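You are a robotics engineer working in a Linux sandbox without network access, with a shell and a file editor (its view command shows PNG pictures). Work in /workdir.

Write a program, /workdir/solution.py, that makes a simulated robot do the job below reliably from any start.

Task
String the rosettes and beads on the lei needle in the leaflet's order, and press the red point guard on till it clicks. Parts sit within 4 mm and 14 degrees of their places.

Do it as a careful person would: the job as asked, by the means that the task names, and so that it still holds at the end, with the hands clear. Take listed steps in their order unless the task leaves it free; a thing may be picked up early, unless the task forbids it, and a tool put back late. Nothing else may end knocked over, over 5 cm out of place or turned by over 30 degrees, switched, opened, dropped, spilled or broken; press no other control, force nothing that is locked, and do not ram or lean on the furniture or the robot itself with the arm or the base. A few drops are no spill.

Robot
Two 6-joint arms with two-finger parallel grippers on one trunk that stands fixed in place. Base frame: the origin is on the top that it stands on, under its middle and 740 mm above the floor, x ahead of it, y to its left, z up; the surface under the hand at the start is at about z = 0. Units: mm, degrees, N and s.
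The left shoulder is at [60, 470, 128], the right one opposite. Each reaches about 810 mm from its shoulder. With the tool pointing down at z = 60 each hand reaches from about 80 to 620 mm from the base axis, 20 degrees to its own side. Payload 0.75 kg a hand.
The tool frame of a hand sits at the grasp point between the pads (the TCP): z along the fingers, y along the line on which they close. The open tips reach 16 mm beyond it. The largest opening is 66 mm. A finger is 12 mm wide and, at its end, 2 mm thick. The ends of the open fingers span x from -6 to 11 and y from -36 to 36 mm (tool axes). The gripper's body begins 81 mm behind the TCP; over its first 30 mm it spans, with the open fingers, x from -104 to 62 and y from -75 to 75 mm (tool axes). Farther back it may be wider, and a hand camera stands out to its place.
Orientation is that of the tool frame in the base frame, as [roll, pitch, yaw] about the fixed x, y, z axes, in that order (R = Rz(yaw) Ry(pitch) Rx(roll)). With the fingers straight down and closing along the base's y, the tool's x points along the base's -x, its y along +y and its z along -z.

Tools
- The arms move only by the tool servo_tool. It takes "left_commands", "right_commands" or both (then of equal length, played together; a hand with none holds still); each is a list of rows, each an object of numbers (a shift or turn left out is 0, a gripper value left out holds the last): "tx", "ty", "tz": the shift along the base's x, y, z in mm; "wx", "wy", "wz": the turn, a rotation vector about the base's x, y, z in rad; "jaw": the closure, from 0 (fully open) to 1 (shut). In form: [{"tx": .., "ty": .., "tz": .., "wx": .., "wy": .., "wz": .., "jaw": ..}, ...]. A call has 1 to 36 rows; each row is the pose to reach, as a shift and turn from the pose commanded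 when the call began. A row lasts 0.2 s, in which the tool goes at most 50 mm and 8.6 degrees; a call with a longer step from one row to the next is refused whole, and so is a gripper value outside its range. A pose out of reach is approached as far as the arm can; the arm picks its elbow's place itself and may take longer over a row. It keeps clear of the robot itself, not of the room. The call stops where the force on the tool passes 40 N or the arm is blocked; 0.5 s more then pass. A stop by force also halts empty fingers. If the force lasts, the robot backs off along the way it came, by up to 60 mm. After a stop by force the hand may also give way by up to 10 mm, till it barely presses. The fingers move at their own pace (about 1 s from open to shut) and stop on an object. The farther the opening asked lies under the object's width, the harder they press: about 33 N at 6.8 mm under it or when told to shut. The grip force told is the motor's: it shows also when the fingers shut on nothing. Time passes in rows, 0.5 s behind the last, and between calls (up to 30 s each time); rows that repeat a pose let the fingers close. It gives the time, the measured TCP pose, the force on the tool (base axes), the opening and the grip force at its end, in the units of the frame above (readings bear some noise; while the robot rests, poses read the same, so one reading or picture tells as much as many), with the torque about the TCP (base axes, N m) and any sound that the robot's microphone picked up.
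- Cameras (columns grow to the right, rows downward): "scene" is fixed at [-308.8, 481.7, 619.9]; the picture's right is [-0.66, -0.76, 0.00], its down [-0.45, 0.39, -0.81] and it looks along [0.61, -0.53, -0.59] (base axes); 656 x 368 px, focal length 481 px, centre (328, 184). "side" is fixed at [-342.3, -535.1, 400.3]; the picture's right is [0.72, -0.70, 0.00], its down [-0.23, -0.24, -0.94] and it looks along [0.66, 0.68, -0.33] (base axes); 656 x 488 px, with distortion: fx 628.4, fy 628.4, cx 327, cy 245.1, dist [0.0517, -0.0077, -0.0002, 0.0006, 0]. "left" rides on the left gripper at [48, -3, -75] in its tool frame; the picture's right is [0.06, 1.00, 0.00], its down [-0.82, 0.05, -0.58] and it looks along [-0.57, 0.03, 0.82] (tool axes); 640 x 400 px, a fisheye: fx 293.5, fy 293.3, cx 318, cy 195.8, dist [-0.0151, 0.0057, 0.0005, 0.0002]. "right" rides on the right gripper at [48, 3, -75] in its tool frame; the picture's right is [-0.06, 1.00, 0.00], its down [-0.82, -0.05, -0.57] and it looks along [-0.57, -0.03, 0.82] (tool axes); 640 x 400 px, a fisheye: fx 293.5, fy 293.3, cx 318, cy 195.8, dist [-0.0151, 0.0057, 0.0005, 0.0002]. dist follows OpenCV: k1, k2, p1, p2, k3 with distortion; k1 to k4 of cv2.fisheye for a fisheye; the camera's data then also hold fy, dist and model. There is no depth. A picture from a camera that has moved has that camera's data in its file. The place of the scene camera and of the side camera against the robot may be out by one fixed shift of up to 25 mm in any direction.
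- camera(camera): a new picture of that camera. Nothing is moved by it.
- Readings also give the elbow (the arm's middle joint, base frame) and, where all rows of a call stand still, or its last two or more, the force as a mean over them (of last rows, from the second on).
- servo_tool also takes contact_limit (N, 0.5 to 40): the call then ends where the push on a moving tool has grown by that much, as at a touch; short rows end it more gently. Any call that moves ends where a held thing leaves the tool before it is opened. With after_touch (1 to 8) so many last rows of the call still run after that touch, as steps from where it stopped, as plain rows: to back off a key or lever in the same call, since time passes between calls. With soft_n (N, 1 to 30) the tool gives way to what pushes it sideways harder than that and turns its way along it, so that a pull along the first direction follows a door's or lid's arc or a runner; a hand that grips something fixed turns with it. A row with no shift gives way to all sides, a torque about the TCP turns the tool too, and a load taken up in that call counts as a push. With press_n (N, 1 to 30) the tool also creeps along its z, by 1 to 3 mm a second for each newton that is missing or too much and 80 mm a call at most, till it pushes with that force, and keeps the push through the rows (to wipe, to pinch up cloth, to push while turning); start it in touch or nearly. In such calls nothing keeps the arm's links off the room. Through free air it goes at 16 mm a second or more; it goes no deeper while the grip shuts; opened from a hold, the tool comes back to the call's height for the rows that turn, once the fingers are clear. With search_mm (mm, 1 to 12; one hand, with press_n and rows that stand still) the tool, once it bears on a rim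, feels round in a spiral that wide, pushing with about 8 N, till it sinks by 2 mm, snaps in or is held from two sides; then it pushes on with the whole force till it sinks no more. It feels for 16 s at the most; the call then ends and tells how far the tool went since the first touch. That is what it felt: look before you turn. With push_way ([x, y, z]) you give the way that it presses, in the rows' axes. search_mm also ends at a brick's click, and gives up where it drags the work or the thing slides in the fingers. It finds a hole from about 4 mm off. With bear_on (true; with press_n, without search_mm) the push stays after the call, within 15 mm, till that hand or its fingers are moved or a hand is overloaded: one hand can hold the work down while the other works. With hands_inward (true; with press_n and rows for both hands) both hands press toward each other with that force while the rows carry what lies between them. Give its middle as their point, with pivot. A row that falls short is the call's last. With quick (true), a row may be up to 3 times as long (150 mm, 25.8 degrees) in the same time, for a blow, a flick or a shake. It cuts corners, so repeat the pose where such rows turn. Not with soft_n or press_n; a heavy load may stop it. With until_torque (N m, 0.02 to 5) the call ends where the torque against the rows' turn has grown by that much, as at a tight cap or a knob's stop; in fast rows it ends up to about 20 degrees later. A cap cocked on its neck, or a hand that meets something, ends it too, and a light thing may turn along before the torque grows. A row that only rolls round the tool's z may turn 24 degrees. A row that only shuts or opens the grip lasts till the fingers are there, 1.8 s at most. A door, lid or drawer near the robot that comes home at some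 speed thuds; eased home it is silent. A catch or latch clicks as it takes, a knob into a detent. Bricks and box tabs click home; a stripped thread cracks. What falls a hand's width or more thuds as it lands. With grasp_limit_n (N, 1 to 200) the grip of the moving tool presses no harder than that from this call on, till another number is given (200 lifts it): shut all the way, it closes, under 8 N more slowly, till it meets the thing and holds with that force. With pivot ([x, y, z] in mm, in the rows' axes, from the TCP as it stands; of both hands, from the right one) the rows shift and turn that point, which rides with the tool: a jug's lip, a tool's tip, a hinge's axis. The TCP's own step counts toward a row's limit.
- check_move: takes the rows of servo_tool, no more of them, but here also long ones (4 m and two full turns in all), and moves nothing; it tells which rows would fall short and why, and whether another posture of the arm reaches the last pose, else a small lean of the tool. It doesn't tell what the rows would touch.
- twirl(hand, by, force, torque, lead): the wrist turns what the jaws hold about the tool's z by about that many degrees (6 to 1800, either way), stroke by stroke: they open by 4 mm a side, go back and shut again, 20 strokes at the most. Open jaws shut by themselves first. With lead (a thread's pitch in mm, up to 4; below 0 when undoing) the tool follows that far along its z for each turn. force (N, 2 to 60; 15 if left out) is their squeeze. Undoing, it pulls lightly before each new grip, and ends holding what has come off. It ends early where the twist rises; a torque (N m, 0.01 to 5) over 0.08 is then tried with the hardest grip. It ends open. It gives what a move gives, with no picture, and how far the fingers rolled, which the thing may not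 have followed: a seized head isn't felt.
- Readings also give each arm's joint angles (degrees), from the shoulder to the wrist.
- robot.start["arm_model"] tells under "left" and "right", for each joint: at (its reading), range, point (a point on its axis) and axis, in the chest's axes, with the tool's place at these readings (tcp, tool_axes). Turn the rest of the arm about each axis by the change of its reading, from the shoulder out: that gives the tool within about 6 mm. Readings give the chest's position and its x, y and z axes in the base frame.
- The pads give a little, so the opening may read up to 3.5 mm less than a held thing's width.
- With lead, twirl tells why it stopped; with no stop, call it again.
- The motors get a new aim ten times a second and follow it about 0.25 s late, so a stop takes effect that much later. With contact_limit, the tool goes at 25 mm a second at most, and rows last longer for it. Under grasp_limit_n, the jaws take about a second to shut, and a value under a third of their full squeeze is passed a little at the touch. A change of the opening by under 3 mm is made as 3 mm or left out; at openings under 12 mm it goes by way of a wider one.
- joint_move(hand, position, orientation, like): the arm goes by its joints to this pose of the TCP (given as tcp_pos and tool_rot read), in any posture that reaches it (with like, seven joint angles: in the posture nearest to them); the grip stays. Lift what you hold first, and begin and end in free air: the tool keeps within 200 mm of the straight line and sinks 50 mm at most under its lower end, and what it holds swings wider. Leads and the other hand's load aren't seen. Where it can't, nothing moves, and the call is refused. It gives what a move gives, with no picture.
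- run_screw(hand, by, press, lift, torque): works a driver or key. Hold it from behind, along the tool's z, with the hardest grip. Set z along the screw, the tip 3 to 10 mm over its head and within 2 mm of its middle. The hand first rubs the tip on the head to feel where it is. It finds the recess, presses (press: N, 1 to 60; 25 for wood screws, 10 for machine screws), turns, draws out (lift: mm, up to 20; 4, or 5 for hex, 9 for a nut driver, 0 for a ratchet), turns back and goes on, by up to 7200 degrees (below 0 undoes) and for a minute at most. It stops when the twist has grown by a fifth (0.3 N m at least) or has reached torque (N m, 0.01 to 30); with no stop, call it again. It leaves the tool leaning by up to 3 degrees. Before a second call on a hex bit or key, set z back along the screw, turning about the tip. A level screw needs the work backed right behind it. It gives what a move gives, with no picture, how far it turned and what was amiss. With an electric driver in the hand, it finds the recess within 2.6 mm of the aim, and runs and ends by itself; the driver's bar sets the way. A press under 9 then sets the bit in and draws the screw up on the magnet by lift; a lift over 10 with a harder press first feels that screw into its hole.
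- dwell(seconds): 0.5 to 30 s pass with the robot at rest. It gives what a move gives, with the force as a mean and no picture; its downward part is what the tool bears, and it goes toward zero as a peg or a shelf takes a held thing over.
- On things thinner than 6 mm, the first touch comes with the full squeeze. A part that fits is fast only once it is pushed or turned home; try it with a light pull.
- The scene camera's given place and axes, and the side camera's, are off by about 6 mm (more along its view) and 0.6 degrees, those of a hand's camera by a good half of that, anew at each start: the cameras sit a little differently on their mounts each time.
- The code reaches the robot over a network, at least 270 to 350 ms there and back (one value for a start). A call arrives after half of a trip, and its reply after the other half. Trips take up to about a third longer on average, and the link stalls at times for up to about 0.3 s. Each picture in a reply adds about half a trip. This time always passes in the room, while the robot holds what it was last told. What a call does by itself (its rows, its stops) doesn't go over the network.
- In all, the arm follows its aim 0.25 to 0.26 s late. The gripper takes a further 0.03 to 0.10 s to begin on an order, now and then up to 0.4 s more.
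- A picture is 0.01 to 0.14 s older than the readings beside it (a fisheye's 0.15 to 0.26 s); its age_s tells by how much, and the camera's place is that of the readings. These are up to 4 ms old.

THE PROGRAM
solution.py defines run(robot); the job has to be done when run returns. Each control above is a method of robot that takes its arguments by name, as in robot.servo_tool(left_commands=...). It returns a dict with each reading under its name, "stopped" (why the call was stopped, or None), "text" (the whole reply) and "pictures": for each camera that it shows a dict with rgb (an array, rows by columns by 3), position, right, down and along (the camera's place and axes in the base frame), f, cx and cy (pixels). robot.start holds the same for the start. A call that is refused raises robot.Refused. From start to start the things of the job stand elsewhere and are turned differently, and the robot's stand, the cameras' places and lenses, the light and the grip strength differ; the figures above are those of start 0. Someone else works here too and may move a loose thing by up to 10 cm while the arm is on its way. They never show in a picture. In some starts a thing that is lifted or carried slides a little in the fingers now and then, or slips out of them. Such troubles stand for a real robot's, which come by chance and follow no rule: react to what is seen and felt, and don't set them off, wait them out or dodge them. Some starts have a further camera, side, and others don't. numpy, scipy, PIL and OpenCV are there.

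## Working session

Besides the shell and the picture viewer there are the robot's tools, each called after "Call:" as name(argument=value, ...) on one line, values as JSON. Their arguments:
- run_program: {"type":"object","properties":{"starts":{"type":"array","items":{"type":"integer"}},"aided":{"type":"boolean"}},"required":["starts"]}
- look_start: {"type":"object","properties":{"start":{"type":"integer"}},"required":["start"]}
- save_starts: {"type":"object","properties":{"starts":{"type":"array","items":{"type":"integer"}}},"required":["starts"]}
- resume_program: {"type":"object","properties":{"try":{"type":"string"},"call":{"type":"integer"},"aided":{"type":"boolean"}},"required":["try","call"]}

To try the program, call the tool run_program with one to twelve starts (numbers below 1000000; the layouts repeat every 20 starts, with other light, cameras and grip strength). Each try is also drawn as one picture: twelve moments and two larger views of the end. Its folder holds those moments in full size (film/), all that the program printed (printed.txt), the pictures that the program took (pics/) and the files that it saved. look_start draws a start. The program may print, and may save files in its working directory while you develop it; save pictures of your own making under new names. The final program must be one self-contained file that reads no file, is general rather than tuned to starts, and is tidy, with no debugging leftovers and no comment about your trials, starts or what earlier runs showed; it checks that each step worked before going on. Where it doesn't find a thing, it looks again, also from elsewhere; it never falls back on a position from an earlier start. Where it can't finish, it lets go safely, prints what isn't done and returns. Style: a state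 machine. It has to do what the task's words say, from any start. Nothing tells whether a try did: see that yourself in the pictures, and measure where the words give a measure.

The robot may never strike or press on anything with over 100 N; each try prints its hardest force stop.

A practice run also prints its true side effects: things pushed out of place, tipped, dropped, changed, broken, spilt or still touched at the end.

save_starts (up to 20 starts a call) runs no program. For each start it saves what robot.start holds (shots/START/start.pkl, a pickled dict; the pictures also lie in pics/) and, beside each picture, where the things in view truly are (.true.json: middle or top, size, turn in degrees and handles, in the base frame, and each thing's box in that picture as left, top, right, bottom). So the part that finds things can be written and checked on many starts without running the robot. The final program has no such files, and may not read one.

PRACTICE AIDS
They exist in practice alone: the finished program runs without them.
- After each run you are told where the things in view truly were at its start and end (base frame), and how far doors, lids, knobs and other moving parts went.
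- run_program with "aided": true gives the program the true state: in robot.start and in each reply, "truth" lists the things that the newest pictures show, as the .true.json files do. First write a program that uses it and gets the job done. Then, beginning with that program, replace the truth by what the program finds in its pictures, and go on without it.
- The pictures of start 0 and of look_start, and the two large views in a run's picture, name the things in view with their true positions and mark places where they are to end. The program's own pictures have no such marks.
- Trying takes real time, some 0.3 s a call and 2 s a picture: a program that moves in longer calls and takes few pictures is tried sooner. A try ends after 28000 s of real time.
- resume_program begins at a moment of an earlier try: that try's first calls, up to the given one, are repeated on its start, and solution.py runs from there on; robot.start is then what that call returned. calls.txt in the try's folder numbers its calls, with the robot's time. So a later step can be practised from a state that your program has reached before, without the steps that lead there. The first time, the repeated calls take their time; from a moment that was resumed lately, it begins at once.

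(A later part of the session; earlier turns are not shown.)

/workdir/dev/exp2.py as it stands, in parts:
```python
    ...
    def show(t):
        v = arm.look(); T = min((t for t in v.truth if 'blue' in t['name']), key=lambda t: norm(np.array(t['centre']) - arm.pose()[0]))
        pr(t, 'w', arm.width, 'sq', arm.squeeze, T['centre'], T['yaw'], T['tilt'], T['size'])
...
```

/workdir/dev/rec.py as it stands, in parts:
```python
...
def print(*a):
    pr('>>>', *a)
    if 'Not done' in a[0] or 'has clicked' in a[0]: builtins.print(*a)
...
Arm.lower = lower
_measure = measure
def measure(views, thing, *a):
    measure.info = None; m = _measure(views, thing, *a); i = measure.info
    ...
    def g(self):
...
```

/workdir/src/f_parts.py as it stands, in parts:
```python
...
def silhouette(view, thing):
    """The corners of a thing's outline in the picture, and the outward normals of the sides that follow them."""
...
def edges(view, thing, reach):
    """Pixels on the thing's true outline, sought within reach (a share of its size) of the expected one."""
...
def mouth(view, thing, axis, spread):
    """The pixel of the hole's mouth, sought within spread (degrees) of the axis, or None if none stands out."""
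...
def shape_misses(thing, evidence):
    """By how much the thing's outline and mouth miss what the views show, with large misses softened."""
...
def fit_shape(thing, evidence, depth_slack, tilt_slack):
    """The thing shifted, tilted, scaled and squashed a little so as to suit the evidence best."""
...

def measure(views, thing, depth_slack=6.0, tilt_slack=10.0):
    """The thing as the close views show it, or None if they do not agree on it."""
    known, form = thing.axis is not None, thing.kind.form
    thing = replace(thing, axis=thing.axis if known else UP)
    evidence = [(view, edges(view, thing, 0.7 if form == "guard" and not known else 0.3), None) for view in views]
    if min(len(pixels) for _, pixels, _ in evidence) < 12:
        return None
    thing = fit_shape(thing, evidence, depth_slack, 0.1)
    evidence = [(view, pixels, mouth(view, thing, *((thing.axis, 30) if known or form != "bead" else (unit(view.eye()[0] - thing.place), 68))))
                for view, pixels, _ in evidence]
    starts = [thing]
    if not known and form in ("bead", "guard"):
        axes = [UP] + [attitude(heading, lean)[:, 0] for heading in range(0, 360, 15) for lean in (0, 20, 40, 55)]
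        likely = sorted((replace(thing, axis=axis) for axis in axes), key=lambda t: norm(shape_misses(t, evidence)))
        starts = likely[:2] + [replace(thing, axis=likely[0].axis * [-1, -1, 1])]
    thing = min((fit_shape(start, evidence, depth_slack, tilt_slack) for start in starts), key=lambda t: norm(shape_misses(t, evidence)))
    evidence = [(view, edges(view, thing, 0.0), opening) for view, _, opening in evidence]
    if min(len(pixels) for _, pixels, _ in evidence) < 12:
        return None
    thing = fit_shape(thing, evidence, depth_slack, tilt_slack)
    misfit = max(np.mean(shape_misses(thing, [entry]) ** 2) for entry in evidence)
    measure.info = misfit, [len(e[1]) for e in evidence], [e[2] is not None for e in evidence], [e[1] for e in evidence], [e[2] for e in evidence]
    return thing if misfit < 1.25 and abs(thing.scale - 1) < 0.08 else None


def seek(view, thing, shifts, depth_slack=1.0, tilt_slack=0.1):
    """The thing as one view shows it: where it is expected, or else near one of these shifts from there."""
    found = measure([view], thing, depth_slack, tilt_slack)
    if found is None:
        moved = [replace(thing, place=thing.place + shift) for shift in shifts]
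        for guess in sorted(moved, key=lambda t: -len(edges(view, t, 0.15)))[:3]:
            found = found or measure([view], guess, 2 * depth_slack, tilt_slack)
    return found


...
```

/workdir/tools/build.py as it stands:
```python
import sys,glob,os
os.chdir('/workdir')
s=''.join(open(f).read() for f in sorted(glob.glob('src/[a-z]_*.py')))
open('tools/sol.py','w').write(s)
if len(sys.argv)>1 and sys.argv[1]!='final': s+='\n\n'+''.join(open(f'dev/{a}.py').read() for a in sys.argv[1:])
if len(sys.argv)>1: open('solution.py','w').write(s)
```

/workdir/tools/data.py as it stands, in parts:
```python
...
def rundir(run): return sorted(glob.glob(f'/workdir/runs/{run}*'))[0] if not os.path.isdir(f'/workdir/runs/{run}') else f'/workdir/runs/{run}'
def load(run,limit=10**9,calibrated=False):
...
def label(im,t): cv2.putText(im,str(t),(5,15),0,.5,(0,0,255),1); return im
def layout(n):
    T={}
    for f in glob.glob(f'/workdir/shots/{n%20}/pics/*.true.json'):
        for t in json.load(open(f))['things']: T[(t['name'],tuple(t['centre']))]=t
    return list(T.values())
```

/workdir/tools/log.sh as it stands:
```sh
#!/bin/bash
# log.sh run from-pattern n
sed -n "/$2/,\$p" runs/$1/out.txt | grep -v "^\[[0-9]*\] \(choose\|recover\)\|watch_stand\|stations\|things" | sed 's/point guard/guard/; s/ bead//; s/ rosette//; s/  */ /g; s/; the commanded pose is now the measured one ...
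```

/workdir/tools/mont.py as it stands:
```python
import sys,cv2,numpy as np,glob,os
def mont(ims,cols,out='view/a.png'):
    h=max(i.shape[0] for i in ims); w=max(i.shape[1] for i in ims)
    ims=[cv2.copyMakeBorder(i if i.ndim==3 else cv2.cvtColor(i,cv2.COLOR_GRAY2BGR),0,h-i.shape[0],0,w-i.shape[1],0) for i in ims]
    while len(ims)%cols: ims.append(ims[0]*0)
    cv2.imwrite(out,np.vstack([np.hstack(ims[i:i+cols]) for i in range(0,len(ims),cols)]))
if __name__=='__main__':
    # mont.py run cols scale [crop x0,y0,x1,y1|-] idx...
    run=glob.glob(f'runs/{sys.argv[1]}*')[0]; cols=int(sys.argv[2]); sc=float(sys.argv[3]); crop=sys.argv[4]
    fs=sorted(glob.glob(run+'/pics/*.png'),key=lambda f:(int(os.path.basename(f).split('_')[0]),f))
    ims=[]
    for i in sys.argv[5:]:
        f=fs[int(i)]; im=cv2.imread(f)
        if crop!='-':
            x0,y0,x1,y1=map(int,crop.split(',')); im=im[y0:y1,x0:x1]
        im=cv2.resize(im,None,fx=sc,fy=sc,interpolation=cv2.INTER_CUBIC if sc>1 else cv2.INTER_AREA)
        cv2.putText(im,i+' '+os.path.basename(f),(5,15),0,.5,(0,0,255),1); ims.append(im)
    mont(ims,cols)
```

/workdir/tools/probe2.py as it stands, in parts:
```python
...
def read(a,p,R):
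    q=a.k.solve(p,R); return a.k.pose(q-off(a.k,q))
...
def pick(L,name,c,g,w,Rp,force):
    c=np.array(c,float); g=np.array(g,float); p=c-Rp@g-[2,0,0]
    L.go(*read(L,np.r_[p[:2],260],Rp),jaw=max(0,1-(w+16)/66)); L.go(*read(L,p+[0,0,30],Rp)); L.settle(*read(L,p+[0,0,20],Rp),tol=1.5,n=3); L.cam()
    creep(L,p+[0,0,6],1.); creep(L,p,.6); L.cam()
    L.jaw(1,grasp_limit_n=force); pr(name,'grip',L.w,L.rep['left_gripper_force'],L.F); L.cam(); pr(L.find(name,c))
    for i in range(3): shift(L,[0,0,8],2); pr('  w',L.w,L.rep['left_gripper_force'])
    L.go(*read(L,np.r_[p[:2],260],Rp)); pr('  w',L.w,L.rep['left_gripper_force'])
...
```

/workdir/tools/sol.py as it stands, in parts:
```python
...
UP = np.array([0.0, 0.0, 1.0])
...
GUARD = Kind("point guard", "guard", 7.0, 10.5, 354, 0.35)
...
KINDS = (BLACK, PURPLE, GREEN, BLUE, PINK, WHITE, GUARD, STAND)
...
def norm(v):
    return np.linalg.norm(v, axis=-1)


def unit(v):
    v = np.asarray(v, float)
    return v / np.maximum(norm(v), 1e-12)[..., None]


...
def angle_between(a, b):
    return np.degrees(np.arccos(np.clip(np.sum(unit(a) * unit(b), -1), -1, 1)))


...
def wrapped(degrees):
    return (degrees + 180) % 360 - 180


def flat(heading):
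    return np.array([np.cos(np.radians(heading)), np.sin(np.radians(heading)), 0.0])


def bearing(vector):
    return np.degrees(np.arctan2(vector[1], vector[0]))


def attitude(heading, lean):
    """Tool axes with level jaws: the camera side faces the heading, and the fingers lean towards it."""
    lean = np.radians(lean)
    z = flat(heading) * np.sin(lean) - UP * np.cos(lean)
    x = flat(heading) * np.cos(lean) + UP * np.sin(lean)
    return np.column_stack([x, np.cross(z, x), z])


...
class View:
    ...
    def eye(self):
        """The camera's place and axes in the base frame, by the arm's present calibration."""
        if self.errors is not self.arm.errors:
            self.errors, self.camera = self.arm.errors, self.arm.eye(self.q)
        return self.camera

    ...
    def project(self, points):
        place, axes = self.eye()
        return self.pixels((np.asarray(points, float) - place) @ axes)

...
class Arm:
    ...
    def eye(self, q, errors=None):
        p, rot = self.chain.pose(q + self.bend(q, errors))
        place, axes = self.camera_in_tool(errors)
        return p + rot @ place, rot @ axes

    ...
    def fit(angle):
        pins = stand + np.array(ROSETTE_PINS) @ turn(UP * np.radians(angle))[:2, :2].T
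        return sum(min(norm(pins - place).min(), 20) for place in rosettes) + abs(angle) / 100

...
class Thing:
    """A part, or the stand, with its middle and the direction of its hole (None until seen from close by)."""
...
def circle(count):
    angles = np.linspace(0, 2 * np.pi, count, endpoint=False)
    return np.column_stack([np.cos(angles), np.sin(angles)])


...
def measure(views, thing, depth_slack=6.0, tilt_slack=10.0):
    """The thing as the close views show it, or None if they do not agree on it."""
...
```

```bash
cd /workdir && cat > tools/remeasure.py <<'EOF'
import sys,time; sys.path.insert(0,'/workdir/tools')
from data import *
import pickle
def records(run):
    M=[]
    with open(rundir(run)+'/meas.pkl','rb') as f:
        while True:
            try: M.append(pickle.load(f))
            except EOFError: break
    return M
K={k.name:k for k in KINDS}
def cases(run,pick):
    r,arms,V=load(run,calibrated=True)
    for idx,name,place,axis,a,who,res,info in records(run):
        if pick(name,who,axis):
            vs=[V[i] for i in idx]
            T=[t for t in vs[-1].truth or [] if name in t['name']]
            t=min(T,key=lambda t:norm(np.array(t['centre'])-place)) if T else None
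            yield vs,Thing(K[name],place,axis,pinch=a[-1]),a[:-1],t,res,info
EOF
cat > /tmp/g2.py <<'EOF'
import sys; sys.path.insert(0,'/workdir/tools')
from remeasure import *
rows=[]
for run in ['024_start0','024_start7','024_start8','024_start12','024_start16','024_start18']:
    for vs,th,a,t,res,info in cases(run,lambda n,w,ax:'guard' in n and w.startswith('inspect')):
        if t is None or norm(np.array(t['centre'])-th.place)>20: continue
        t0=time.time(); m=measure(vs,th,*a); dt=time.time()-t0
        ax=flat(t['yaw']-90)
        if m is None: print(run,vs[0].index,'NONE',measure.info[0],th.place-t['centre']); continue
        rows.append((angle_between(m.axis,ax),measure.info[0],dt,*(m.place-t['centre'])))
        if rows[-1][0]>8 or measure.info[0]>0.35: print(run,vs[0].index,'axis err %.0f'%rows[-1][0],'fit %.2f'%measure.info[0],m.place-t['centre'],m.axis,t['tilt'],t['yaw'])
R=np.array(rows); print(len(R),'median',np.median(np.abs(R),0),'max',np.abs(R).max(0))
EOF
python3 /tmp/g2.py
```

```text
024_start0 34 axis err 86 fit 0.29 [-0.56  3.52  2.13] [0.64 0.77 0.02] 90 54.0
024_start0 36 axis err 95 fit 1.09 [-4.4  -0.91  3.9 ] [-0.52 -0.56  0.65] 90 54.0
024_start0 38 NONE 1.5446823574701591 [-4.4  -0.92  3.9 ]
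024_start0 38 axis err 86 fit 0.19 [0.12 3.71 4.14] [0.64 0.76 0.08] 90 54.0
024_start0 40 axis err 94 fit 0.83 [-5.8  -2.16  3.9 ] [-0.64 -0.77 -0.03] 90 54.0
024_start0 42 axis err 86 fit 0.16 [0.7  4.09 4.26] [ 0.64  0.77 -0.03] 90 54.0
024_start0 45 axis err 177 fit 0.22 [-2.22  0.66  4.43] [0.51 0.86 0.04] 90 -31.0
024_start7 60 axis err 13 fit 0.42 [0.68 6.52 1.85] [0.6  0.76 0.23] 90 140.0
024_start7 63 axis err 107 fit 0.67 [-2.5   1.64  4.36] [-0.04 -0.31  0.95] 90 149.0
024_start7 67 axis err 179 fit 0.73 [-3.83 -0.27  2.57] [-0.5  -0.87 -0.01] 90 149.0
024_start7 71 axis err 101 fit 0.93 [-2.99  1.07  4.1 ] [ 0.05 -0.26  0.96] 90 149.0
024_start7 73 axis err 25 fit 0.39 [-0.96  5.23 -1.57] [0.34 0.85 0.41] 90 149.0
024_start7 85 axis err 173 fit 0.24 [-2.94  4.2   0.08] [-0.63  0.77  0.12] 90 37.0
024_start7 90 axis err 177 fit 0.21 [-3.06  4.27  0.61] [-0.59  0.81 -0.05] 90 37.0
024_start7 98 axis err 176 fit 0.25 [-3.4   4.01  1.7 ] [-0.59  0.81 -0.06] 90 37.0
024_start7 100 axis err 178 fit 0.13 [-0.75  3.1   2.14] [-0.6   0.8  -0.04] 90 37.0
024_start7 103 axis err 55 fit 0.96 [4.69 1.62 1.01] [ 0.34 -0.54  0.77] 90 59.0
024_start7 105 NONE 1.4557431092806812 [5.06 1.5  0.76]
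024_start7 105 axis err 166 fit 0.55 [-1.97  6.33  3.03] [-0.88  0.42  0.23] 90 59.0
024_start7 107 axis err 4 fit 0.87 [3.   2.29 3.08] [ 0.87 -0.5  -0.07] 90 59.0
024_start7 109 axis err 179 fit 0.12 [-2.55  5.53  4.21] [-0.87  0.5  -0.02] 90 59.0
024_start7 111 axis err 47 fit 0.98 [2.24 2.45 2.39] [ 0.55 -0.42  0.72] 90 59.0
024_start7 113 axis err 158 fit 0.96 [-2.12  5.9   2.92] [-0.85  0.39  0.36] 90 59.0
024_start7 115 axis err 50 fit 1.04 [1.61 3.59 4.62] [ 0.57 -0.3   0.77] 90 59.0
024_start7 117 axis err 177 fit 0.13 [-3.43  5.95  1.88] [-0.87  0.5   0.05] 90 59.0
024_start7 119 axis err 176 fit 0.09 [-0.16  4.11  3.04] [-0.86  0.5   0.07] 90 59.0
024_start7 122 axis err 73 fit 0.85 [2.   4.27 5.04] [ 0.29 -0.12  0.95] 90 89.0
024_start7 124 axis err 154 fit 0.62 [-1.25  3.74  0.36] [-0.9  -0.15  0.41] 90 89.0
024_start7 126 axis err 177 fit 0.22 [-0.12  5.06  3.03] [-1.   -0.    0.05] 90 89.0
024_start7 128 axis err 2 fit 0.76 [3.65 4.29 3.75] [ 1.   -0.01 -0.03] 90 89.0
024_start7 130 NONE 1.428264715428136 [3.66 4.29 3.75]
024_start7 130 axis err 178 fit 0.14 [-2.99  4.32  3.9 ] [-1.    0.01 -0.03] 90 89.0
024_start7 132 axis err 46 fit 0.96 [4.06 4.39 2.07] [ 0.7  -0.12  0.71] 90 89.0
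024_start7 134 axis err 178 fit 0.18 [-3.25  5.09  3.22] [-1.    0.   -0.03] 90 89.0
024_start7 136 axis err 175 fit 0.09 [-3.41  4.59  2.76] [-1.   -0.01  0.08] 90 89.0
024_start7 139 axis err 43 fit 0.86 [2.31 6.54 2.89] [0.64 0.36 0.68] 90 119.0
024_start7 141 axis err 177 fit 0.16 [-3.04  3.92  1.4 ] [-0.86 -0.5   0.04] 90 119.0
024_start7 143 axis err 41 fit 1.07 [2.39 6.75 2.71] [0.65 0.4  0.65] 90 119.0
024_start7 145 axis err 9 fit 0.79 [0.14 5.74 3.6 ] [0.85 0.5  0.15] 90 119.0
024_start7 147 axis err 178 fit 0.16 [-2.89  3.93  4.12] [-0.86 -0.5  -0.02] 90 119.0
024_start7 149 axis err 12 fit 0.60 [3.84 7.24 3.06] [0.84 0.49 0.21] 90 119.0
024_start7 151 axis err 178 fit 0.22 [-3.95  3.62  2.85] [-0.87 -0.5  -0.02] 90 119.0
024_start7 153 axis err 176 fit 0.12 [-0.31  5.42  2.72] [-0.86 -0.5   0.07] 90 119.0
024_start7 156 axis err 1 fit 0.78 [ 2.14 10.2   2.53] [ 0.51  0.86 -0.02] 90 149.0
024_start7 158 axis err 175 fit 0.14 [-0.72  5.99  2.8 ] [-0.5  -0.86  0.08] 90 149.0
024_start7 161 axis err 38 fit 1.07 [1.7  9.07 2.05] [0.37 0.7  0.61] 90 149.0
024_start7 163 axis err 47 fit 0.91 [-0.66  5.4   2.22] [0.43 0.54 0.72] 90 149.0
024_start7 165 axis err 176 fit 0.14 [-0.14  5.77  1.95] [-0.5  -0.86  0.07] 90 149.0
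024_start7 168 NONE 1.4051802736988042 [-1.26  6.77  0.  ]
024_start7 168 axis err 178 fit 0.09 [-0.56  6.98  2.57] [-0.5  -0.87  0.03] 90 149.0
024_start7 174 axis err 178 fit 0.31 [-2.39  3.21  1.6 ] [-0.88  0.47 -0.03] 90 61.0
024_start7 179 axis err 149 fit 0.93 [-2.64  4.06 -0.69] [-0.82  0.29  0.49] 90 61.0
024_start7 184 axis err 178 fit 0.24 [-2.35  3.44  1.07] [-0.88  0.48 -0.03] 90 61.0
024_start7 190 axis err 150 fit 0.94 [-2.85  3.95 -0.49] [-0.83  0.28  0.48] 90 61.0
024_start7 195 axis err 152 fit 0.57 [-2.67  4.09 -0.84] [-0.85  0.29  0.44] 90 61.0
024_start7 200 axis err 178 fit 0.17 [-2.33  3.61  0.87] [-0.89  0.46  0.02] 90 61.0
024_start7 205 axis err 152 fit 0.60 [-2.4   4.16 -0.59] [-0.84  0.29  0.45] 90 61.0
024_start7 210 axis err 177 fit 0.22 [-2.38  3.91 -0.41] [-0.89  0.45  0.03] 90 61.0
024_start8 45 axis err 176 fit 0.09 [ 0.83  0.02 -0.94] [ 0.45 -0.89  0.06] 90 -153.0
024_start8 47 axis err 41 fit 1.06 [-0.63  5.47  1.13] [-0.42  0.63  0.66] 90 -153.0
024_start8 49 axis err 145 fit 0.78 [1.29 0.28 0.08] [ 0.35 -0.74  0.57] 90 -153.0
024_start8 51 axis err 175 fit 0.09 [0.21 3.15 0.18] [ 0.45 -0.89  0.09] 90 -153.0
024_start8 53 axis err 1 fit 0.68 [-1.64  7.2   1.25] [-0.45  0.89 -0.01] 90 -153.0
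024_start8 55 axis err 136 fit 1.20 [ 1.15 -0.31 -0.42] [ 0.28 -0.67  0.69] 90 -153.0
024_start8 57 axis err 176 fit 0.11 [0.21 3.05 0.25] [ 0.45 -0.89  0.08] 90 -153.0
024_start8 59 NONE 1.5513810760171396 [0.21 3.05 0.25]
024_start8 59 axis err 178 fit 0.07 [0.47 3.15 1.33] [ 0.45 -0.89  0.04] 90 -153.0
024_start12 55 axis err 21 fit 0.18 [-1.37  3.35 -3.11] [0.66 0.67 0.34] 90 129.0
024_start12 60 axis err 180 fit 0.53 [-3.95 -1.27  1.73] [-0.5  -0.86  0.01] 90 150.0
024_start12 64 axis err 179 fit 0.61 [-3.95 -1.73  0.91] [-0.51 -0.86  0.01] 90 150.0
024_start12 68 axis err 180 fit 0.58 [-3.82 -1.26  1.26] [-0.5  -0.87  0.01] 90 150.0
024_start12 70 axis err 2 fit 0.50 [0.04 4.79 2.01] [ 0.51  0.86 -0.03] 90 150.0
024_start12 75 axis err 178 fit 0.53 [-0.67 -3.33  1.07] [-0.03 -1.    0.03] 90 179.0
024_start12 79 axis err 136 fit 0.96 [-0.6  -1.84  0.48] [-0.03 -0.72  0.69] 90 179.0
024_start12 81 axis err 125 fit 1.21 [-0.55  1.49  1.56] [-0.04 -0.57  0.82] 90 179.0
024_start12 96 axis err 178 fit 0.33 [-0.24  0.65  0.78] [ 0.27  0.96 -0.04] 90 -15.0
024_start12 98 axis err 176 fit 0.18 [0.28 3.94 0.42] [ 0.26  0.96 -0.07] 90 -15.0
024_start12 101 axis err 1 fit 0.62 [-5.82  0.35  1.01] [-0.86 -0.51  0.01] 90 -59.0
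024_start12 103 axis err 179 fit 0.23 [1.36 3.69 0.33] [ 0.86  0.51 -0.01] 90 -59.0
024_start12 105 axis err 1 fit 0.60 [-6.38  0.08  0.28] [-0.86 -0.5  -0.01] 90 -59.0
024_start12 107 axis err 177 fit 0.29 [0.59 3.58 0.09] [ 0.86  0.5  -0.05] 90 -59.0
024_start12 109 axis err 1 fit 0.58 [-5.49  0.47  1.13] [-0.86 -0.51 -0.01] 90 -59.0
024_start12 111 axis err 140 fit 1.16 [-0.28  2.89  0.14] [0.71 0.3  0.63] 90 -59.0
024_start12 113 axis err 178 fit 0.08 [-2.43  2.28 -0.73] [0.86 0.51 0.04] 90 -59.0
024_start12 115 axis err 176 fit 0.20 [-1.59  1.92 -1.17] [ 0.86  0.51 -0.06] 90 -59.0
024_start12 118 axis err 46 fit 1.02 [-5.04  3.86  0.98] [-0.7   0.07  0.71] 90 -91.0
024_start12 120 axis err 178 fit 0.13 [ 1.14  2.82 -0.68] [ 1.   -0.01 -0.03] 90 -91.0
024_start12 122 axis err 1 fit 0.56 [-7.41  3.7   0.71] [-1.    0.   -0.01] 90 -91.0
024_start12 124 axis err 179 fit 0.26 [ 1.66  2.68 -0.04] [ 1.   -0.01 -0.01] 90 -91.0
024_start12 126 axis err 2 fit 0.65 [-7.51  3.75  0.36] [-1.   -0.   -0.03] 90 -91.0
024_start12 128 axis err 179 fit 0.11 [1.49 2.6  0.13] [ 1.   -0.01 -0.01] 90 -91.0
024_start12 130 axis err 172 fit 0.39 [-1.64  2.85 -1.84] [ 0.99 -0.01  0.15] 90 -91.0
024_start12 133 axis err 38 fit 1.04 [-4.21  5.65  0.4 ] [-0.7   0.37  0.61] 90 -120.0
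024_start12 135 axis err 172 fit 0.23 [ 0.96  2.4  -0.88] [ 0.85 -0.51  0.14] 90 -120.0
024_start12 137 axis err 40 fit 0.92 [-4.76  5.94 -0.17] [-0.67  0.38  0.64] 90 -120.0
024_start12 139 axis err 145 fit 0.88 [ 0.97  2.28 -1.14] [ 0.72 -0.39  0.58] 90 -120.0
024_start12 141 axis err 176 fit 0.13 [-1.63  3.89 -0.24] [ 0.86 -0.5   0.07] 90 -120.0
024_start12 143 axis err 1 fit 0.65 [-6.24  6.58 -0.19] [-0.86  0.51 -0.02] 90 -120.0
024_start12 145 axis err 179 fit 0.71 [ 2.19  0.42 -1.03] [ 0.87 -0.5  -0.03] 90 -120.0
024_start12 147 axis err 175 fit 0.09 [-1.34  3.84 -2.48] [ 0.86 -0.5   0.09] 90 -120.0
024_start12 150 axis err 179 fit 0.13 [-1.21  3.86  0.81] [ 0.5  -0.87  0.02] 90 -150.0
024_start16 34 axis err 5 fit 0.45 [-5.15  1.12  0.67] [-0.05 -1.   -0.09] 90 -4.0
024_start16 41 axis err 179 fit 0.79 [-4.61  6.3   2.15] [ 0.    1.   -0.01] 90 -1.0
024_start16 45 axis err 179 fit 0.67 [-4.05  5.57  3.66] [0.01 1.   0.01] 90 -1.0
024_start16 47 axis err 40 fit 1.19 [-4.39  0.19  1.31] [ 0.   -0.77  0.64] 90 -1.0
024_start16 51 axis err 141 fit 1.14 [-4.67  4.83  2.22] [-0.02  0.77  0.63] 90 -1.0
024_start16 55 axis err 179 fit 0.72 [-4.5   6.18  2.53] [ 0.  1. -0.] 90 -1.0
024_start16 62 axis err 1 fit 0.37 [-3.11  1.58  3.43] [-0. -1. -0.] 90 -1.0
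024_start18 49 axis err 179 fit 0.68 [ 4.27 -3.37  1.16] [ 0.79 -0.61 -0.01] 90 -128.0
024_start18 53 axis err 138 fit 1.02 [ 3.66 -3.07  0.05] [ 0.59 -0.45  0.67] 90 -128.0
024_start18 55 NONE 1.3349564616998393 [ 3.66 -3.07  0.04]
024_start18 57 axis err 179 fit 0.65 [ 4.27 -3.49  1.3 ] [ 0.79 -0.61 -0.02] 90 -128.0
024_start18 59 NONE 1.3388710848284942 [ 4.27 -3.49  1.3 ]
024_start18 64 axis err 140 fit 1.09 [ 2.77 -3.75  0.42] [ 0.33 -0.7   0.63] 90 -151.0
024_start18 66 axis err 33 fit 1.18 [1.04 1.06 0.8 ] [-0.5   0.68  0.53] 90 -151.0
024_start18 70 axis err 141 fit 1.02 [ 2.   -3.17  1.37] [ 0.35 -0.69  0.63] 90 -151.0
024_start18 74 axis err 179 fit 0.70 [ 3.   -4.45  1.69] [ 0.49 -0.87 -0.02] 90 -151.0
024_start18 76 NONE 1.2872139208674174 [ 3.01 -4.48  1.68]
024_start18 81 axis err 140 fit 1.04 [ 0.46 -4.54  1.18] [ 0.01 -0.77  0.64] 90 180.0
024_start18 83 axis err 32 fit 0.98 [0.89 0.23 0.91] [0.03 0.85 0.53] 90 180.0
024_start18 87 axis err 140 fit 1.09 [ 0.44 -4.18  1.33] [-0.03 -0.77  0.64] 90 180.0
024_start18 91 axis err 179 fit 0.58 [ 0.89 -7.76  0.49] [-0.   -1.   -0.02] 90 180.0
024_start18 95 axis err 166 fit 0.59 [ 0.44 -5.28  1.61] [-0.   -0.97  0.23] 90 180.0
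024_start18 99 axis err 180 fit 0.60 [ 0.81 -7.77  0.63] [ 0.   -1.   -0.01] 90 180.0
024_start18 103 axis err 179 fit 0.63 [ 0.7  -7.58  0.6 ] [-0.01 -1.    0.01] 90 180.0
024_start18 105 axis err 163 fit 0.93 [ 0.84 -1.74 -0.58] [-0.   -0.96 -0.29] 90 180.0
024_start18 111 axis err 174 fit 0.54 [-3.56 -2.88  2.41] [-0.85 -0.51  0.09] 90 119.0
024_start18 113 axis err 35 fit 1.15 [ 1.69 -0.45 -0.04] [0.76 0.32 0.57] 90 119.0
024_start18 117 axis err 158 fit 0.86 [-3.07 -2.67  2.11] [-0.79 -0.47  0.38] 90 119.0
024_start18 121 axis err 178 fit 0.59 [-4.03 -3.37  2.13] [-0.87 -0.5  -0.03] 90 119.0
024_start18 128 axis err 15 fit 0.69 [-4.46 -0.21  1.8 ] [-0.97  0.01  0.26] 90 -90.0
024_start18 130 axis err 177 fit 0.15 [ 1.96 -0.81  1.26] [ 1.   -0.01 -0.05] 90 -90.0
024_start18 132 axis err 1 fit 0.56 [-4.87 -0.18  2.23] [-1.    0.   -0.02] 90 -90.0
024_start18 134 NONE 1.5091353336032216 [-4.87 -0.18  2.23]
024_start18 134 axis err 179 fit 0.27 [ 2.41 -0.94  0.72] [ 1.   -0.01 -0.02] 90 -90.0
024_start18 136 axis err 1 fit 0.62 [-4.49 -0.26  2.39] [-1.    0.01 -0.02] 90 -90.0
024_start18 138 axis err 179 fit 0.24 [ 2.7  -0.86  0.72] [ 1.   -0.01 -0.02] 90 -90.0
024_start18 140 axis err 178 fit 0.33 [-0.72 -0.73 -0.5 ] [ 1.   -0.01  0.03] 90 -90.0
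024_start18 143 axis err 39 fit 1.09 [-2.79  2.17  1.23] [-0.69  0.37  0.63] 90 -120.0
024_start18 145 axis err 179 fit 0.14 [ 1.55 -1.14  1.07] [ 0.87 -0.5  -0.02] 90 -120.0
024_start18 147 axis err 6 fit 0.48 [-3.87  2.69  2.02] [-0.86  0.51  0.1 ] 90 -120.0
024_start18 149 axis err 27 fit 1.00 [-0.37  0.02  0.84] [-0.77  0.44  0.45] 90 -120.0
024_start18 152 axis err 175 fit 0.19 [ 2.09 -1.53  0.87] [ 0.87 -0.49 -0.08] 90 -120.0
024_start18 154 axis err 1 fit 0.50 [-3.84  2.39  1.96] [-0.86  0.5  -0.02] 90 -120.0
171 median [124.71   0.33   0.33   1.96   3.21   1.26] max [179.59   1.21   0.51   7.51  10.2    5.04]
```

```bash
cd /workdir && python3 - <<'EOF'
import re
s=open('src/f_parts.py').read()
old=s[s.index("def measure(views"):s.index("def seek(")]
new='''def centred(thing, evidence):
    """The thing shifted so that its outline lies evenly among the edge pixels."""
    for _ in range(3):
        slopes, gaps = [0.3 * np.eye(3)], [np.zeros(3)]
        for view, pixels, _ in evidence:
            corners, normals = silhouette(view, thing)
            beyond = pixels @ normals.T - np.sum(corners * normals, 1)
            slopes.append(normals[beyond.argmax(1)] @ (view.project(thing.place + np.eye(3)) - view.project(thing.place)).T)
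            gaps.append(beyond.max(1))
        thing = replace(thing, place=thing.place + np.linalg.lstsq(np.vstack(slopes), np.concatenate(gaps), rcond=None)[0])
    return thing


def likely_poses(thing, evidence):
    """The few ways of lying that suit the evidence best, for a part whose axis is not known yet."""
    if thing.kind is GUARD:
        poses = [centred(replace(thing, axis=axis), evidence) for axis in [UP, -UP] + [flat(heading) for heading in range(0, 360, 15)]]
    else:
        poses = [thing] + [replace(thing, axis=attitude(heading, lean)[:, 0]) for heading in range(0, 360, 15) for lean in (0, 20, 40, 55)]
    best, second = sorted(poses, key=lambda pose: norm(shape_misses(pose, evidence)))[:2]
    reverse = replace(best, axis=best.axis * [-1, -1, 1])
    return [best, second, centred(reverse, evidence) if thing.kind is GUARD else reverse]


def refined(thing, evidence, depth_slack, tilt_slack):
    """The thing fitted to the evidence and then to its edges sought anew, and the misfit that is left."""
    thing = fit_shape(thing, evidence, depth_slack, tilt_slack)
    evidence = [(view, edges(view, thing, 0.0), opening) for view, _, opening in evidence]
    if min(len(pixels) for _, pixels, _ in evidence) < 12:
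        return thing, [np.inf]
    thing = fit_shape(thing, evidence, depth_slack, tilt_slack)
    measure.infos.append((thing, [len(e[1]) for e in evidence], [e[2] is not None for e in evidence], [e[1] for e in evidence], [e[2] for e in evidence]))
    return thing, [np.mean(shape_misses(thing, [entry]) ** 2) for entry in evidence]


def measure(views, thing, depth_slack=6.0, tilt_slack=10.0):
    """The thing as the close views show it, or None if they do not agree on it."""
    measure.infos = []
    known, form = thing.axis is not None, thing.kind.form
    thing = replace(thing, axis=thing.axis if known else UP)
    evidence = [(view, edges(view, thing, 0.7 if form == "guard" and not known else 0.3), None) for view in views]
    if min(len(pixels) for _, pixels, _ in evidence) < 12:
        return None
    thing = fit_shape(thing, evidence, depth_slack, 0.1)
    evidence = [(view, pixels, mouth(view, thing, *((thing.axis, 30) if known or form != "bead" else (unit(view.eye()[0] - thing.place), 68))))
                for view, pixels, _ in evidence]
    starts = likely_poses(thing, evidence) if not known and form in ("bead", "guard") else [thing]
    thing, misfits = min((refined(start, evidence, depth_slack, tilt_slack) for start in starts), key=lambda fit: sum(fit[1]))
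    measure.info = next(((max(misfits), *i[1:]) for i in measure.infos if i[0] is thing), None)
    return thing if max(misfits) < 1.25 and abs(thing.scale - 1) < 0.08 else None


'''
open('src/f_parts.py','w').write(s.replace(old,new))
EOF
python3 tools/build.py; cat > /tmp/g2.py <<'EOF'
import sys; sys.path.insert(0,'/workdir/tools')
from remeasure import *
rows=[]
for run in ['024_start0','024_start7','024_start8','024_start12','024_start16','024_start18']:
    for vs,th,a,t,res,info in cases(run,lambda n,w,ax:'guard' in n and w.startswith('inspect')):
        if t is None or norm(np.array(t['centre'])-th.place)>20: continue
        t0=time.time(); m=measure(vs,th,*a); dt=time.time()-t0
        if m is None: print(run,vs[0].index,'NONE',measure.info and measure.info[0],th.place-t['centre']); continue
        other=[np.mean(shape_misses(i[0],[(v,p,None) for v,p in zip(vs,i[3])])**2) for i in measure.infos if i[0].axis@m.axis<0]
        rows.append((np.degrees(np.arcsin(m.axis[2])),measure.info[0],min(other or [9]),dt,*(m.place-t['centre']),wrapped(4*(bearing(m.axis)-t['yaw']))/4))
        if abs(rows[-1][0])>12 or measure.info[0]>0.4 or rows[-1][2]<0.45: print(run,vs[0].index,np.array(rows[-1]))
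R=np.array(rows); print(len(R),'median',np.median(np.abs(R),0),'\nmax',np.abs(R).max(0),'min',R.min(0))
EOF
python3 /tmp/g2.py | head -40
```

```text
024_start7 124 [-1.93  0.45  1.29  0.39 -0.84  3.12  2.35  0.46]
024_start12 70 [-1.56  0.52  0.63  0.39  0.03  4.77  2.01 -0.59]
024_start12 145 [-1.57  0.72  0.62  0.36  2.19  0.42 -1.03  0.16]
024_start16 34 [-5.06  0.45  1.24  0.31 -5.15  1.12  0.67  1.3 ]
024_start16 45 [-0.22  0.43  0.63  0.35 -4.07  0.67  3.54  0.76]
180 median [1.76 0.15 0.73 0.38 1.18 2.83 1.34 0.53] 
max [7.23 0.72 1.29 0.49 5.15 6.99 4.53 3.95] min [-5.65  0.06  0.47  0.3  -5.15 -2.66 -2.88 -3.95]
```

```bash
cd /workdir && cat >> tools/remeasure.py <<'EOF'
def overlay(v,m,pix,size=45,zoom=5,mouthpix=None):
    c=v.project(m.place); M=np.array([[zoom,0,size*zoom-c[0]*zoom],[0,zoom,size*zoom-c[1]*zoom]],float)
    im=cv2.warpAffine(np.ascontiguousarray(v.rgb),M,(2*size*zoom,)*2,flags=cv2.INTER_CUBIC); f=lambda p:(np.asarray(p)@M[:,:2].T+M[:,2]).astype(np.int32)
    cv2.polylines(im,[f(silhouette(v,m)[0])],True,(0,255,0),1)
    for p in f(pix): cv2.circle(im,tuple(map(int,p)),1,(255,255,0),-1)
    a,b=f(v.project(np.array([m.place,m.place+m.axis*m.kind.half]))); cv2.line(im,tuple(map(int,a)),tuple(map(int,b)),(0,255,255),1)
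    if mouthpix is not None: cv2.circle(im,tuple(map(int,f(mouthpix))),3,(255,0,0),1)
    return label(im,v.index)
EOF
cat > /tmp/g3.py <<'EOF'
import sys; sys.path.insert(0,'/workdir/tools')
from remeasure import *
ims=[]
for run,ids in [('024_start12',(70,145)),('024_start16',(34,45))]:
    for vs,th,a,t,res,info in cases(run,lambda n,w,ax:'guard' in n and w.startswith('inspect')):
        if vs[0].index in ids:
            m=measure(vs,th,*a); ims+=[overlay(v,m,p,36,5) for v,p in zip(vs,measure.info[3])]
mont(ims,4,'/workdir/view/a.png')
EOF
python3 /tmp/g3.py
```

```text
(no output)
```

View /workdir/view/a.png

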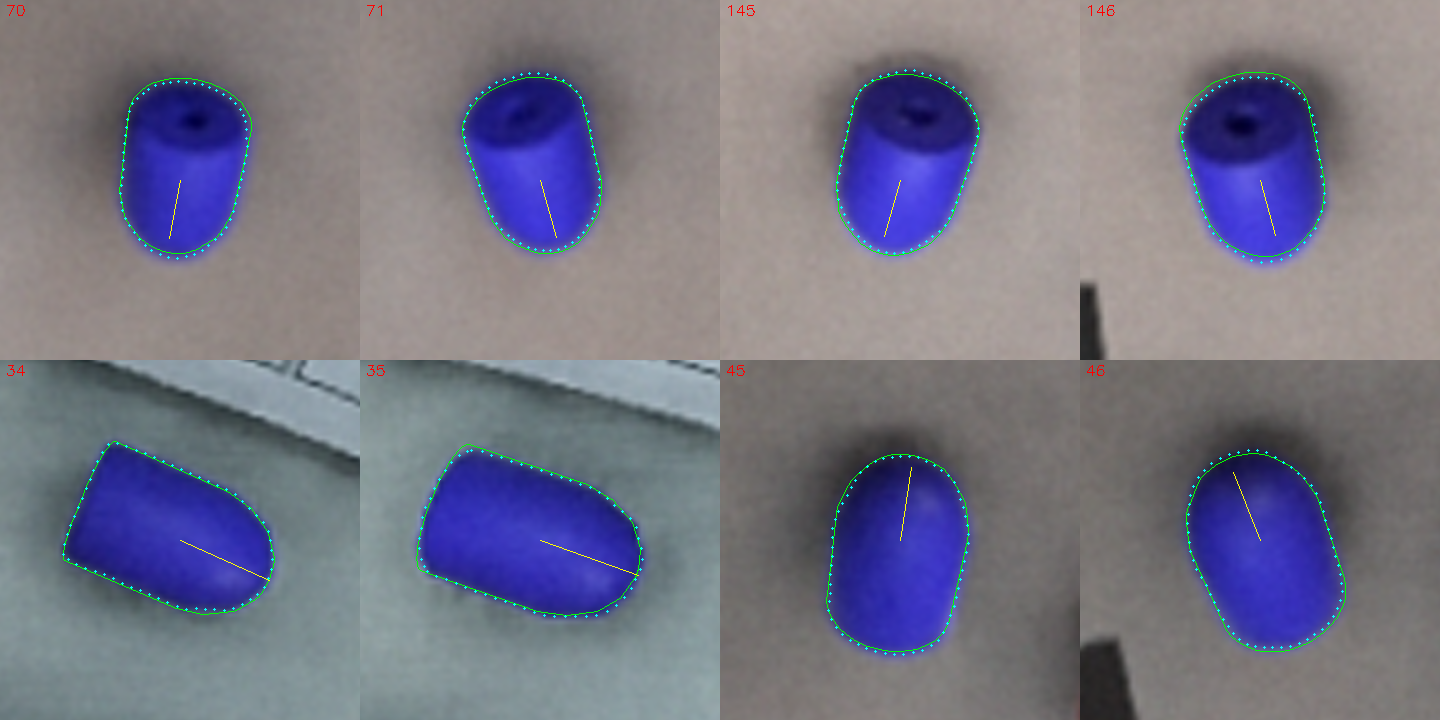

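```bash
cd /workdir && python3 - <<'EOF'
s=open('src/f_parts.py').read()
s=s.replace('''        return thing, [np.inf]
    thing = fit_shape(thing, evidence, depth_slack, tilt_slack)
    measure.infos.append((thing, [len(e[1]) for e in evidence], [e[2] is not None for e in evidence], [e[1] for e in evidence], [e[2] for e in evidence]))
    return thing, [np.mean(shape_misses(thing, [entry]) ** 2) for entry in evidence]
''','''        return None
    return fit_shape(thing, evidence, depth_slack, tilt_slack), evidence


def misfit(thing, entry):
    return np.mean(shape_misses(thing, [entry]) ** 2)
''').replace('''"""The thing fitted to the evidence and then to its edges sought anew, and the misfit that is left."""''','''"""The thing fitted to the evidence and then to its edges sought anew, with these; None if too few show."""''')
s=s.replace('''    measure.infos = []
''','')
s=s.replace('''    thing, misfits = min((refined(start, evidence, depth_slack, tilt_slack) for start in starts), key=lambda fit: sum(fit[1]))
    measure.info = next(((max(misfits), *i[1:]) for i in measure.infos if i[0] is thing), None)
    return thing if max(misfits) < 1.25 and abs(thing.scale - 1) < 0.08 else None
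''','''    fits = [fit for start in starts if (fit := refined(start, evidence, depth_slack, tilt_slack))]
    if not fits:
        return None
    thing, evidence = min(fits, key=lambda fit: sum(misfit(centred(fit[0], [entry]), entry) for entry in fit[1]))
    return thing if agrees(thing, evidence) else None
''')
s=s.replace('''def measure(views''','''def agrees(thing, evidence):
    return max(misfit(thing, entry) for entry in evidence) < 1.25 and abs(thing.scale - 1) < 0.08


def measure(views''')
open('src/f_parts.py','w').write(s)
r=open('dev/rec.py').read()
r=r.replace("_measure = measure\n","""_agrees = agrees
def agrees(t, ev):
    measure.info = max(misfit(t, e) for e in ev), [len(e[1]) for e in ev], [e[2] is not None for e in ev], [e[1] for e in ev], [e[2] for e in ev]
    return _agrees(t, ev)
_measure = measure
""")
open('dev/rec.py','w').write(r)
r=open('tools/remeasure.py').read()
r=r.replace("K={k.name","""_ag=sol.agrees
def _agrees(t, ev):
    measure.info = max(misfit(t, e) for e in ev), [len(e[1]) for e in ev], [e[2] is not None for e in ev], [e[1] for e in ev], [e[2] for e in ev]
    return _ag(t, ev)
sol.agrees=_agrees
K={k.name""").replace("np.ascontiguousarray(v.rgb)","bgr(v)")
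open('tools/remeasure.py','w').write(r)
EOF
python3 tools/build.py; cat > /tmp/g4.py <<'EOF'
import sys; sys.path.insert(0,'/workdir/tools')
from remeasure import *
for n in range(20):
    T=layout(n); g=[t for t in T if 'guard' in t['name']]; s=[t for t in T if 'stand' in t['name']]
    if n==0: print(sorted(t['name'] for t in T))
    print(n,'stand',s and s[0]['centre'][:2],'guard',g and (g[0]['centre'][:2],g[0]['yaw']),'lying',[(t['name'][:5],t['centre'],t['tilt']) for t in T if ('bead' in t['name'] or 'rosette' in t['name']) and 15<t['tilt']<165],'easel',[(t['centre'][:2],t['yaw']) for t in T if 'leaflet' in t['name']][:1])
EOF
python3 /tmp/g4.py; tools/log.sh 024_start7 "inspect" 400 | grep -B3 "no hand" | head -20
```

```text
['blue rosette', 'blue rosette', 'green bead', 'green bead', 'large black bead', 'large black bead', 'lei leaflet', 'lei needle board', 'needle stand', 'pink rosette', 'pink rosette', 'point guard', 'purple bead', 'purple bead', 'white rosette', 'white rosette']
0 stand [210.0, 50.0] guard ([319.0, 134.0], 54.0) lying [] easel [([532.0, 117.0], -90.0)]
1 stand [260.0, -100.0] guard ([343.0, -98.0], 85.0) lying [] easel [([557.0, -145.0], -93.0)]
2 stand [210.0, 0.0] guard ([338.0, -46.0], 77.0) lying [] easel [([512.0, 97.0], -94.0)]
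3 stand [210.0, 50.0] guard ([274.0, -108.0], 125.0) lying [] easel [([519.0, 52.0], -90.0)]
4 stand [210.0, -50.0] guard ([311.0, -97.0], 152.0) lying [] easel [([498.0, -85.0], -91.0)]
5 stand [210.0, 0.0] guard ([291.0, 38.0], 32.0) lying [] easel [([508.0, -83.0], -93.0)]
6 stand [210.0, 50.0] guard ([242.0, -99.0], 107.0) lying [] easel [([524.0, 101.0], -89.0)]
7 stand [260.0, -50.0] guard ([334.0, -214.0], 140.0) lying [('green', [149.0, -369.0, 9.0], 132)] easel [([556.0, 25.0], -95.0)]
8 stand [260.0, -50.0] guard ([328.0, -250.0], -88.0) lying [('purpl', [154.0, -65.0, 9.0], 82)] easel [([573.0, 6.0], -90.0)]
9 stand [210.0, 50.0] guard ([389.0, -106.0], -40.0) lying [] easel [([524.0, 40.0], -90.0)]
10 stand [310.0, 50.0] guard ([418.0, -9.0], -104.0) lying [] easel [([618.0, 20.0], -94.0)]
11 stand [210.0, 0.0] guard ([333.0, -33.0], -177.0) lying [] easel [([507.0, 68.0], -91.0)]
12 stand [260.0, 50.0] guard ([418.0, -168.0], -6.0) lying [('green', [145.0, -268.0, 9.0], 98)] easel [([561.0, 138.0], -95.0)]
13 stand [310.0, -100.0] guard ([403.0, -88.0], -7.0) lying [] easel [([620.0, -58.0], -90.0)]
14 stand [160.0, 0.0] guard ([235.0, -185.0], 162.0) lying [] easel [([462.0, 106.0], -85.0)]
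15 stand [310.0, 50.0] guard ([355.0, -156.0], -176.0) lying [] easel [([596.0, 21.0], -91.0)]
16 stand [210.0, 50.0] guard ([401.0, 155.0], -4.0) lying [] easel [([513.0, 13.0], -91.0)]
17 stand [210.0, 0.0] guard ([362.0, -40.0], 20.0) lying [] easel [([524.0, 14.0], -91.0)]
18 stand [210.0, 0.0] guard ([271.0, -129.0], 149.0) lying [('green', [98.0, -246.0, 9.0], 82)] easel [([496.0, -28.0], -88.0)]
19 stand [210.0, 0.0] guard ([374.0, 61.0], 171.0) lying [] easel [([516.0, 4.0], -93.0)]
 OOR ["right hand out of reach, approached as far as the arm can: row 2 (row 2: the arm would meet the robot's body; short by 17.0 mm and 0.0 degrees)"] [30 -20 142 8 78 
 OOR ["right hand out of reach, approached as far as the arm can: row 1 (row 1: the arm would meet the robot's body; short by 15.0 mm and 1.0 degrees)"] [30 -20 142 8 78 
 inspect v[44, 45] green: d[-4.4 0.2 0.3] tilt 48 fit 0.18 n[60, 60] m[1, 1] s0.99 | err [-0.7 2.4 1.2] true [149 -369 9] tilt 132
>>> Setback: no hand can get at the green.
--
[281] search 1 
[287] inspect 1 guard right h15 l30 u30.0 [307 -161 16]
 inspect v[85, 86] guard: d[-1.2 1.5 0.3] tilt 83 fit 0.24 n[60, 60] m[0, 0] s0.98 | err [-2.9 4.2 0.1] true [309 -164 16] tilt 90
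>>> Setback: no hand can get at the guard.
[294] search 1 
[301] inspect 1 guard right h15 l30 u30.0 [307 -162 15]
 inspect v[90, 91] guard: d[-1.3 2.1 1.3] tilt 93 fit 0.21 n[60, 60] m[0, 0] s0.99 | err [-3.1 4.3 0.6] true [309 -164 16] tilt 90
>>> Setback: no hand can get at the guard.
--
[692] search 1 
[698] inspect 1 guard right h90 l30 u30.0 [259 -111 16]
 inspect v[174, 175] guard: d[-0.5 0.2 2] tilt 92 fit 0.31 n[60, 60] m[0, 0] s0.98 | err [-2.4 3.2 1.6] true [261 -114 16] tilt 90
>>> Setback: no hand can get at the guard.
[704] search 1 
[710] inspect 1 guard right h90 l30 u30.0 [259 -112 15]
```

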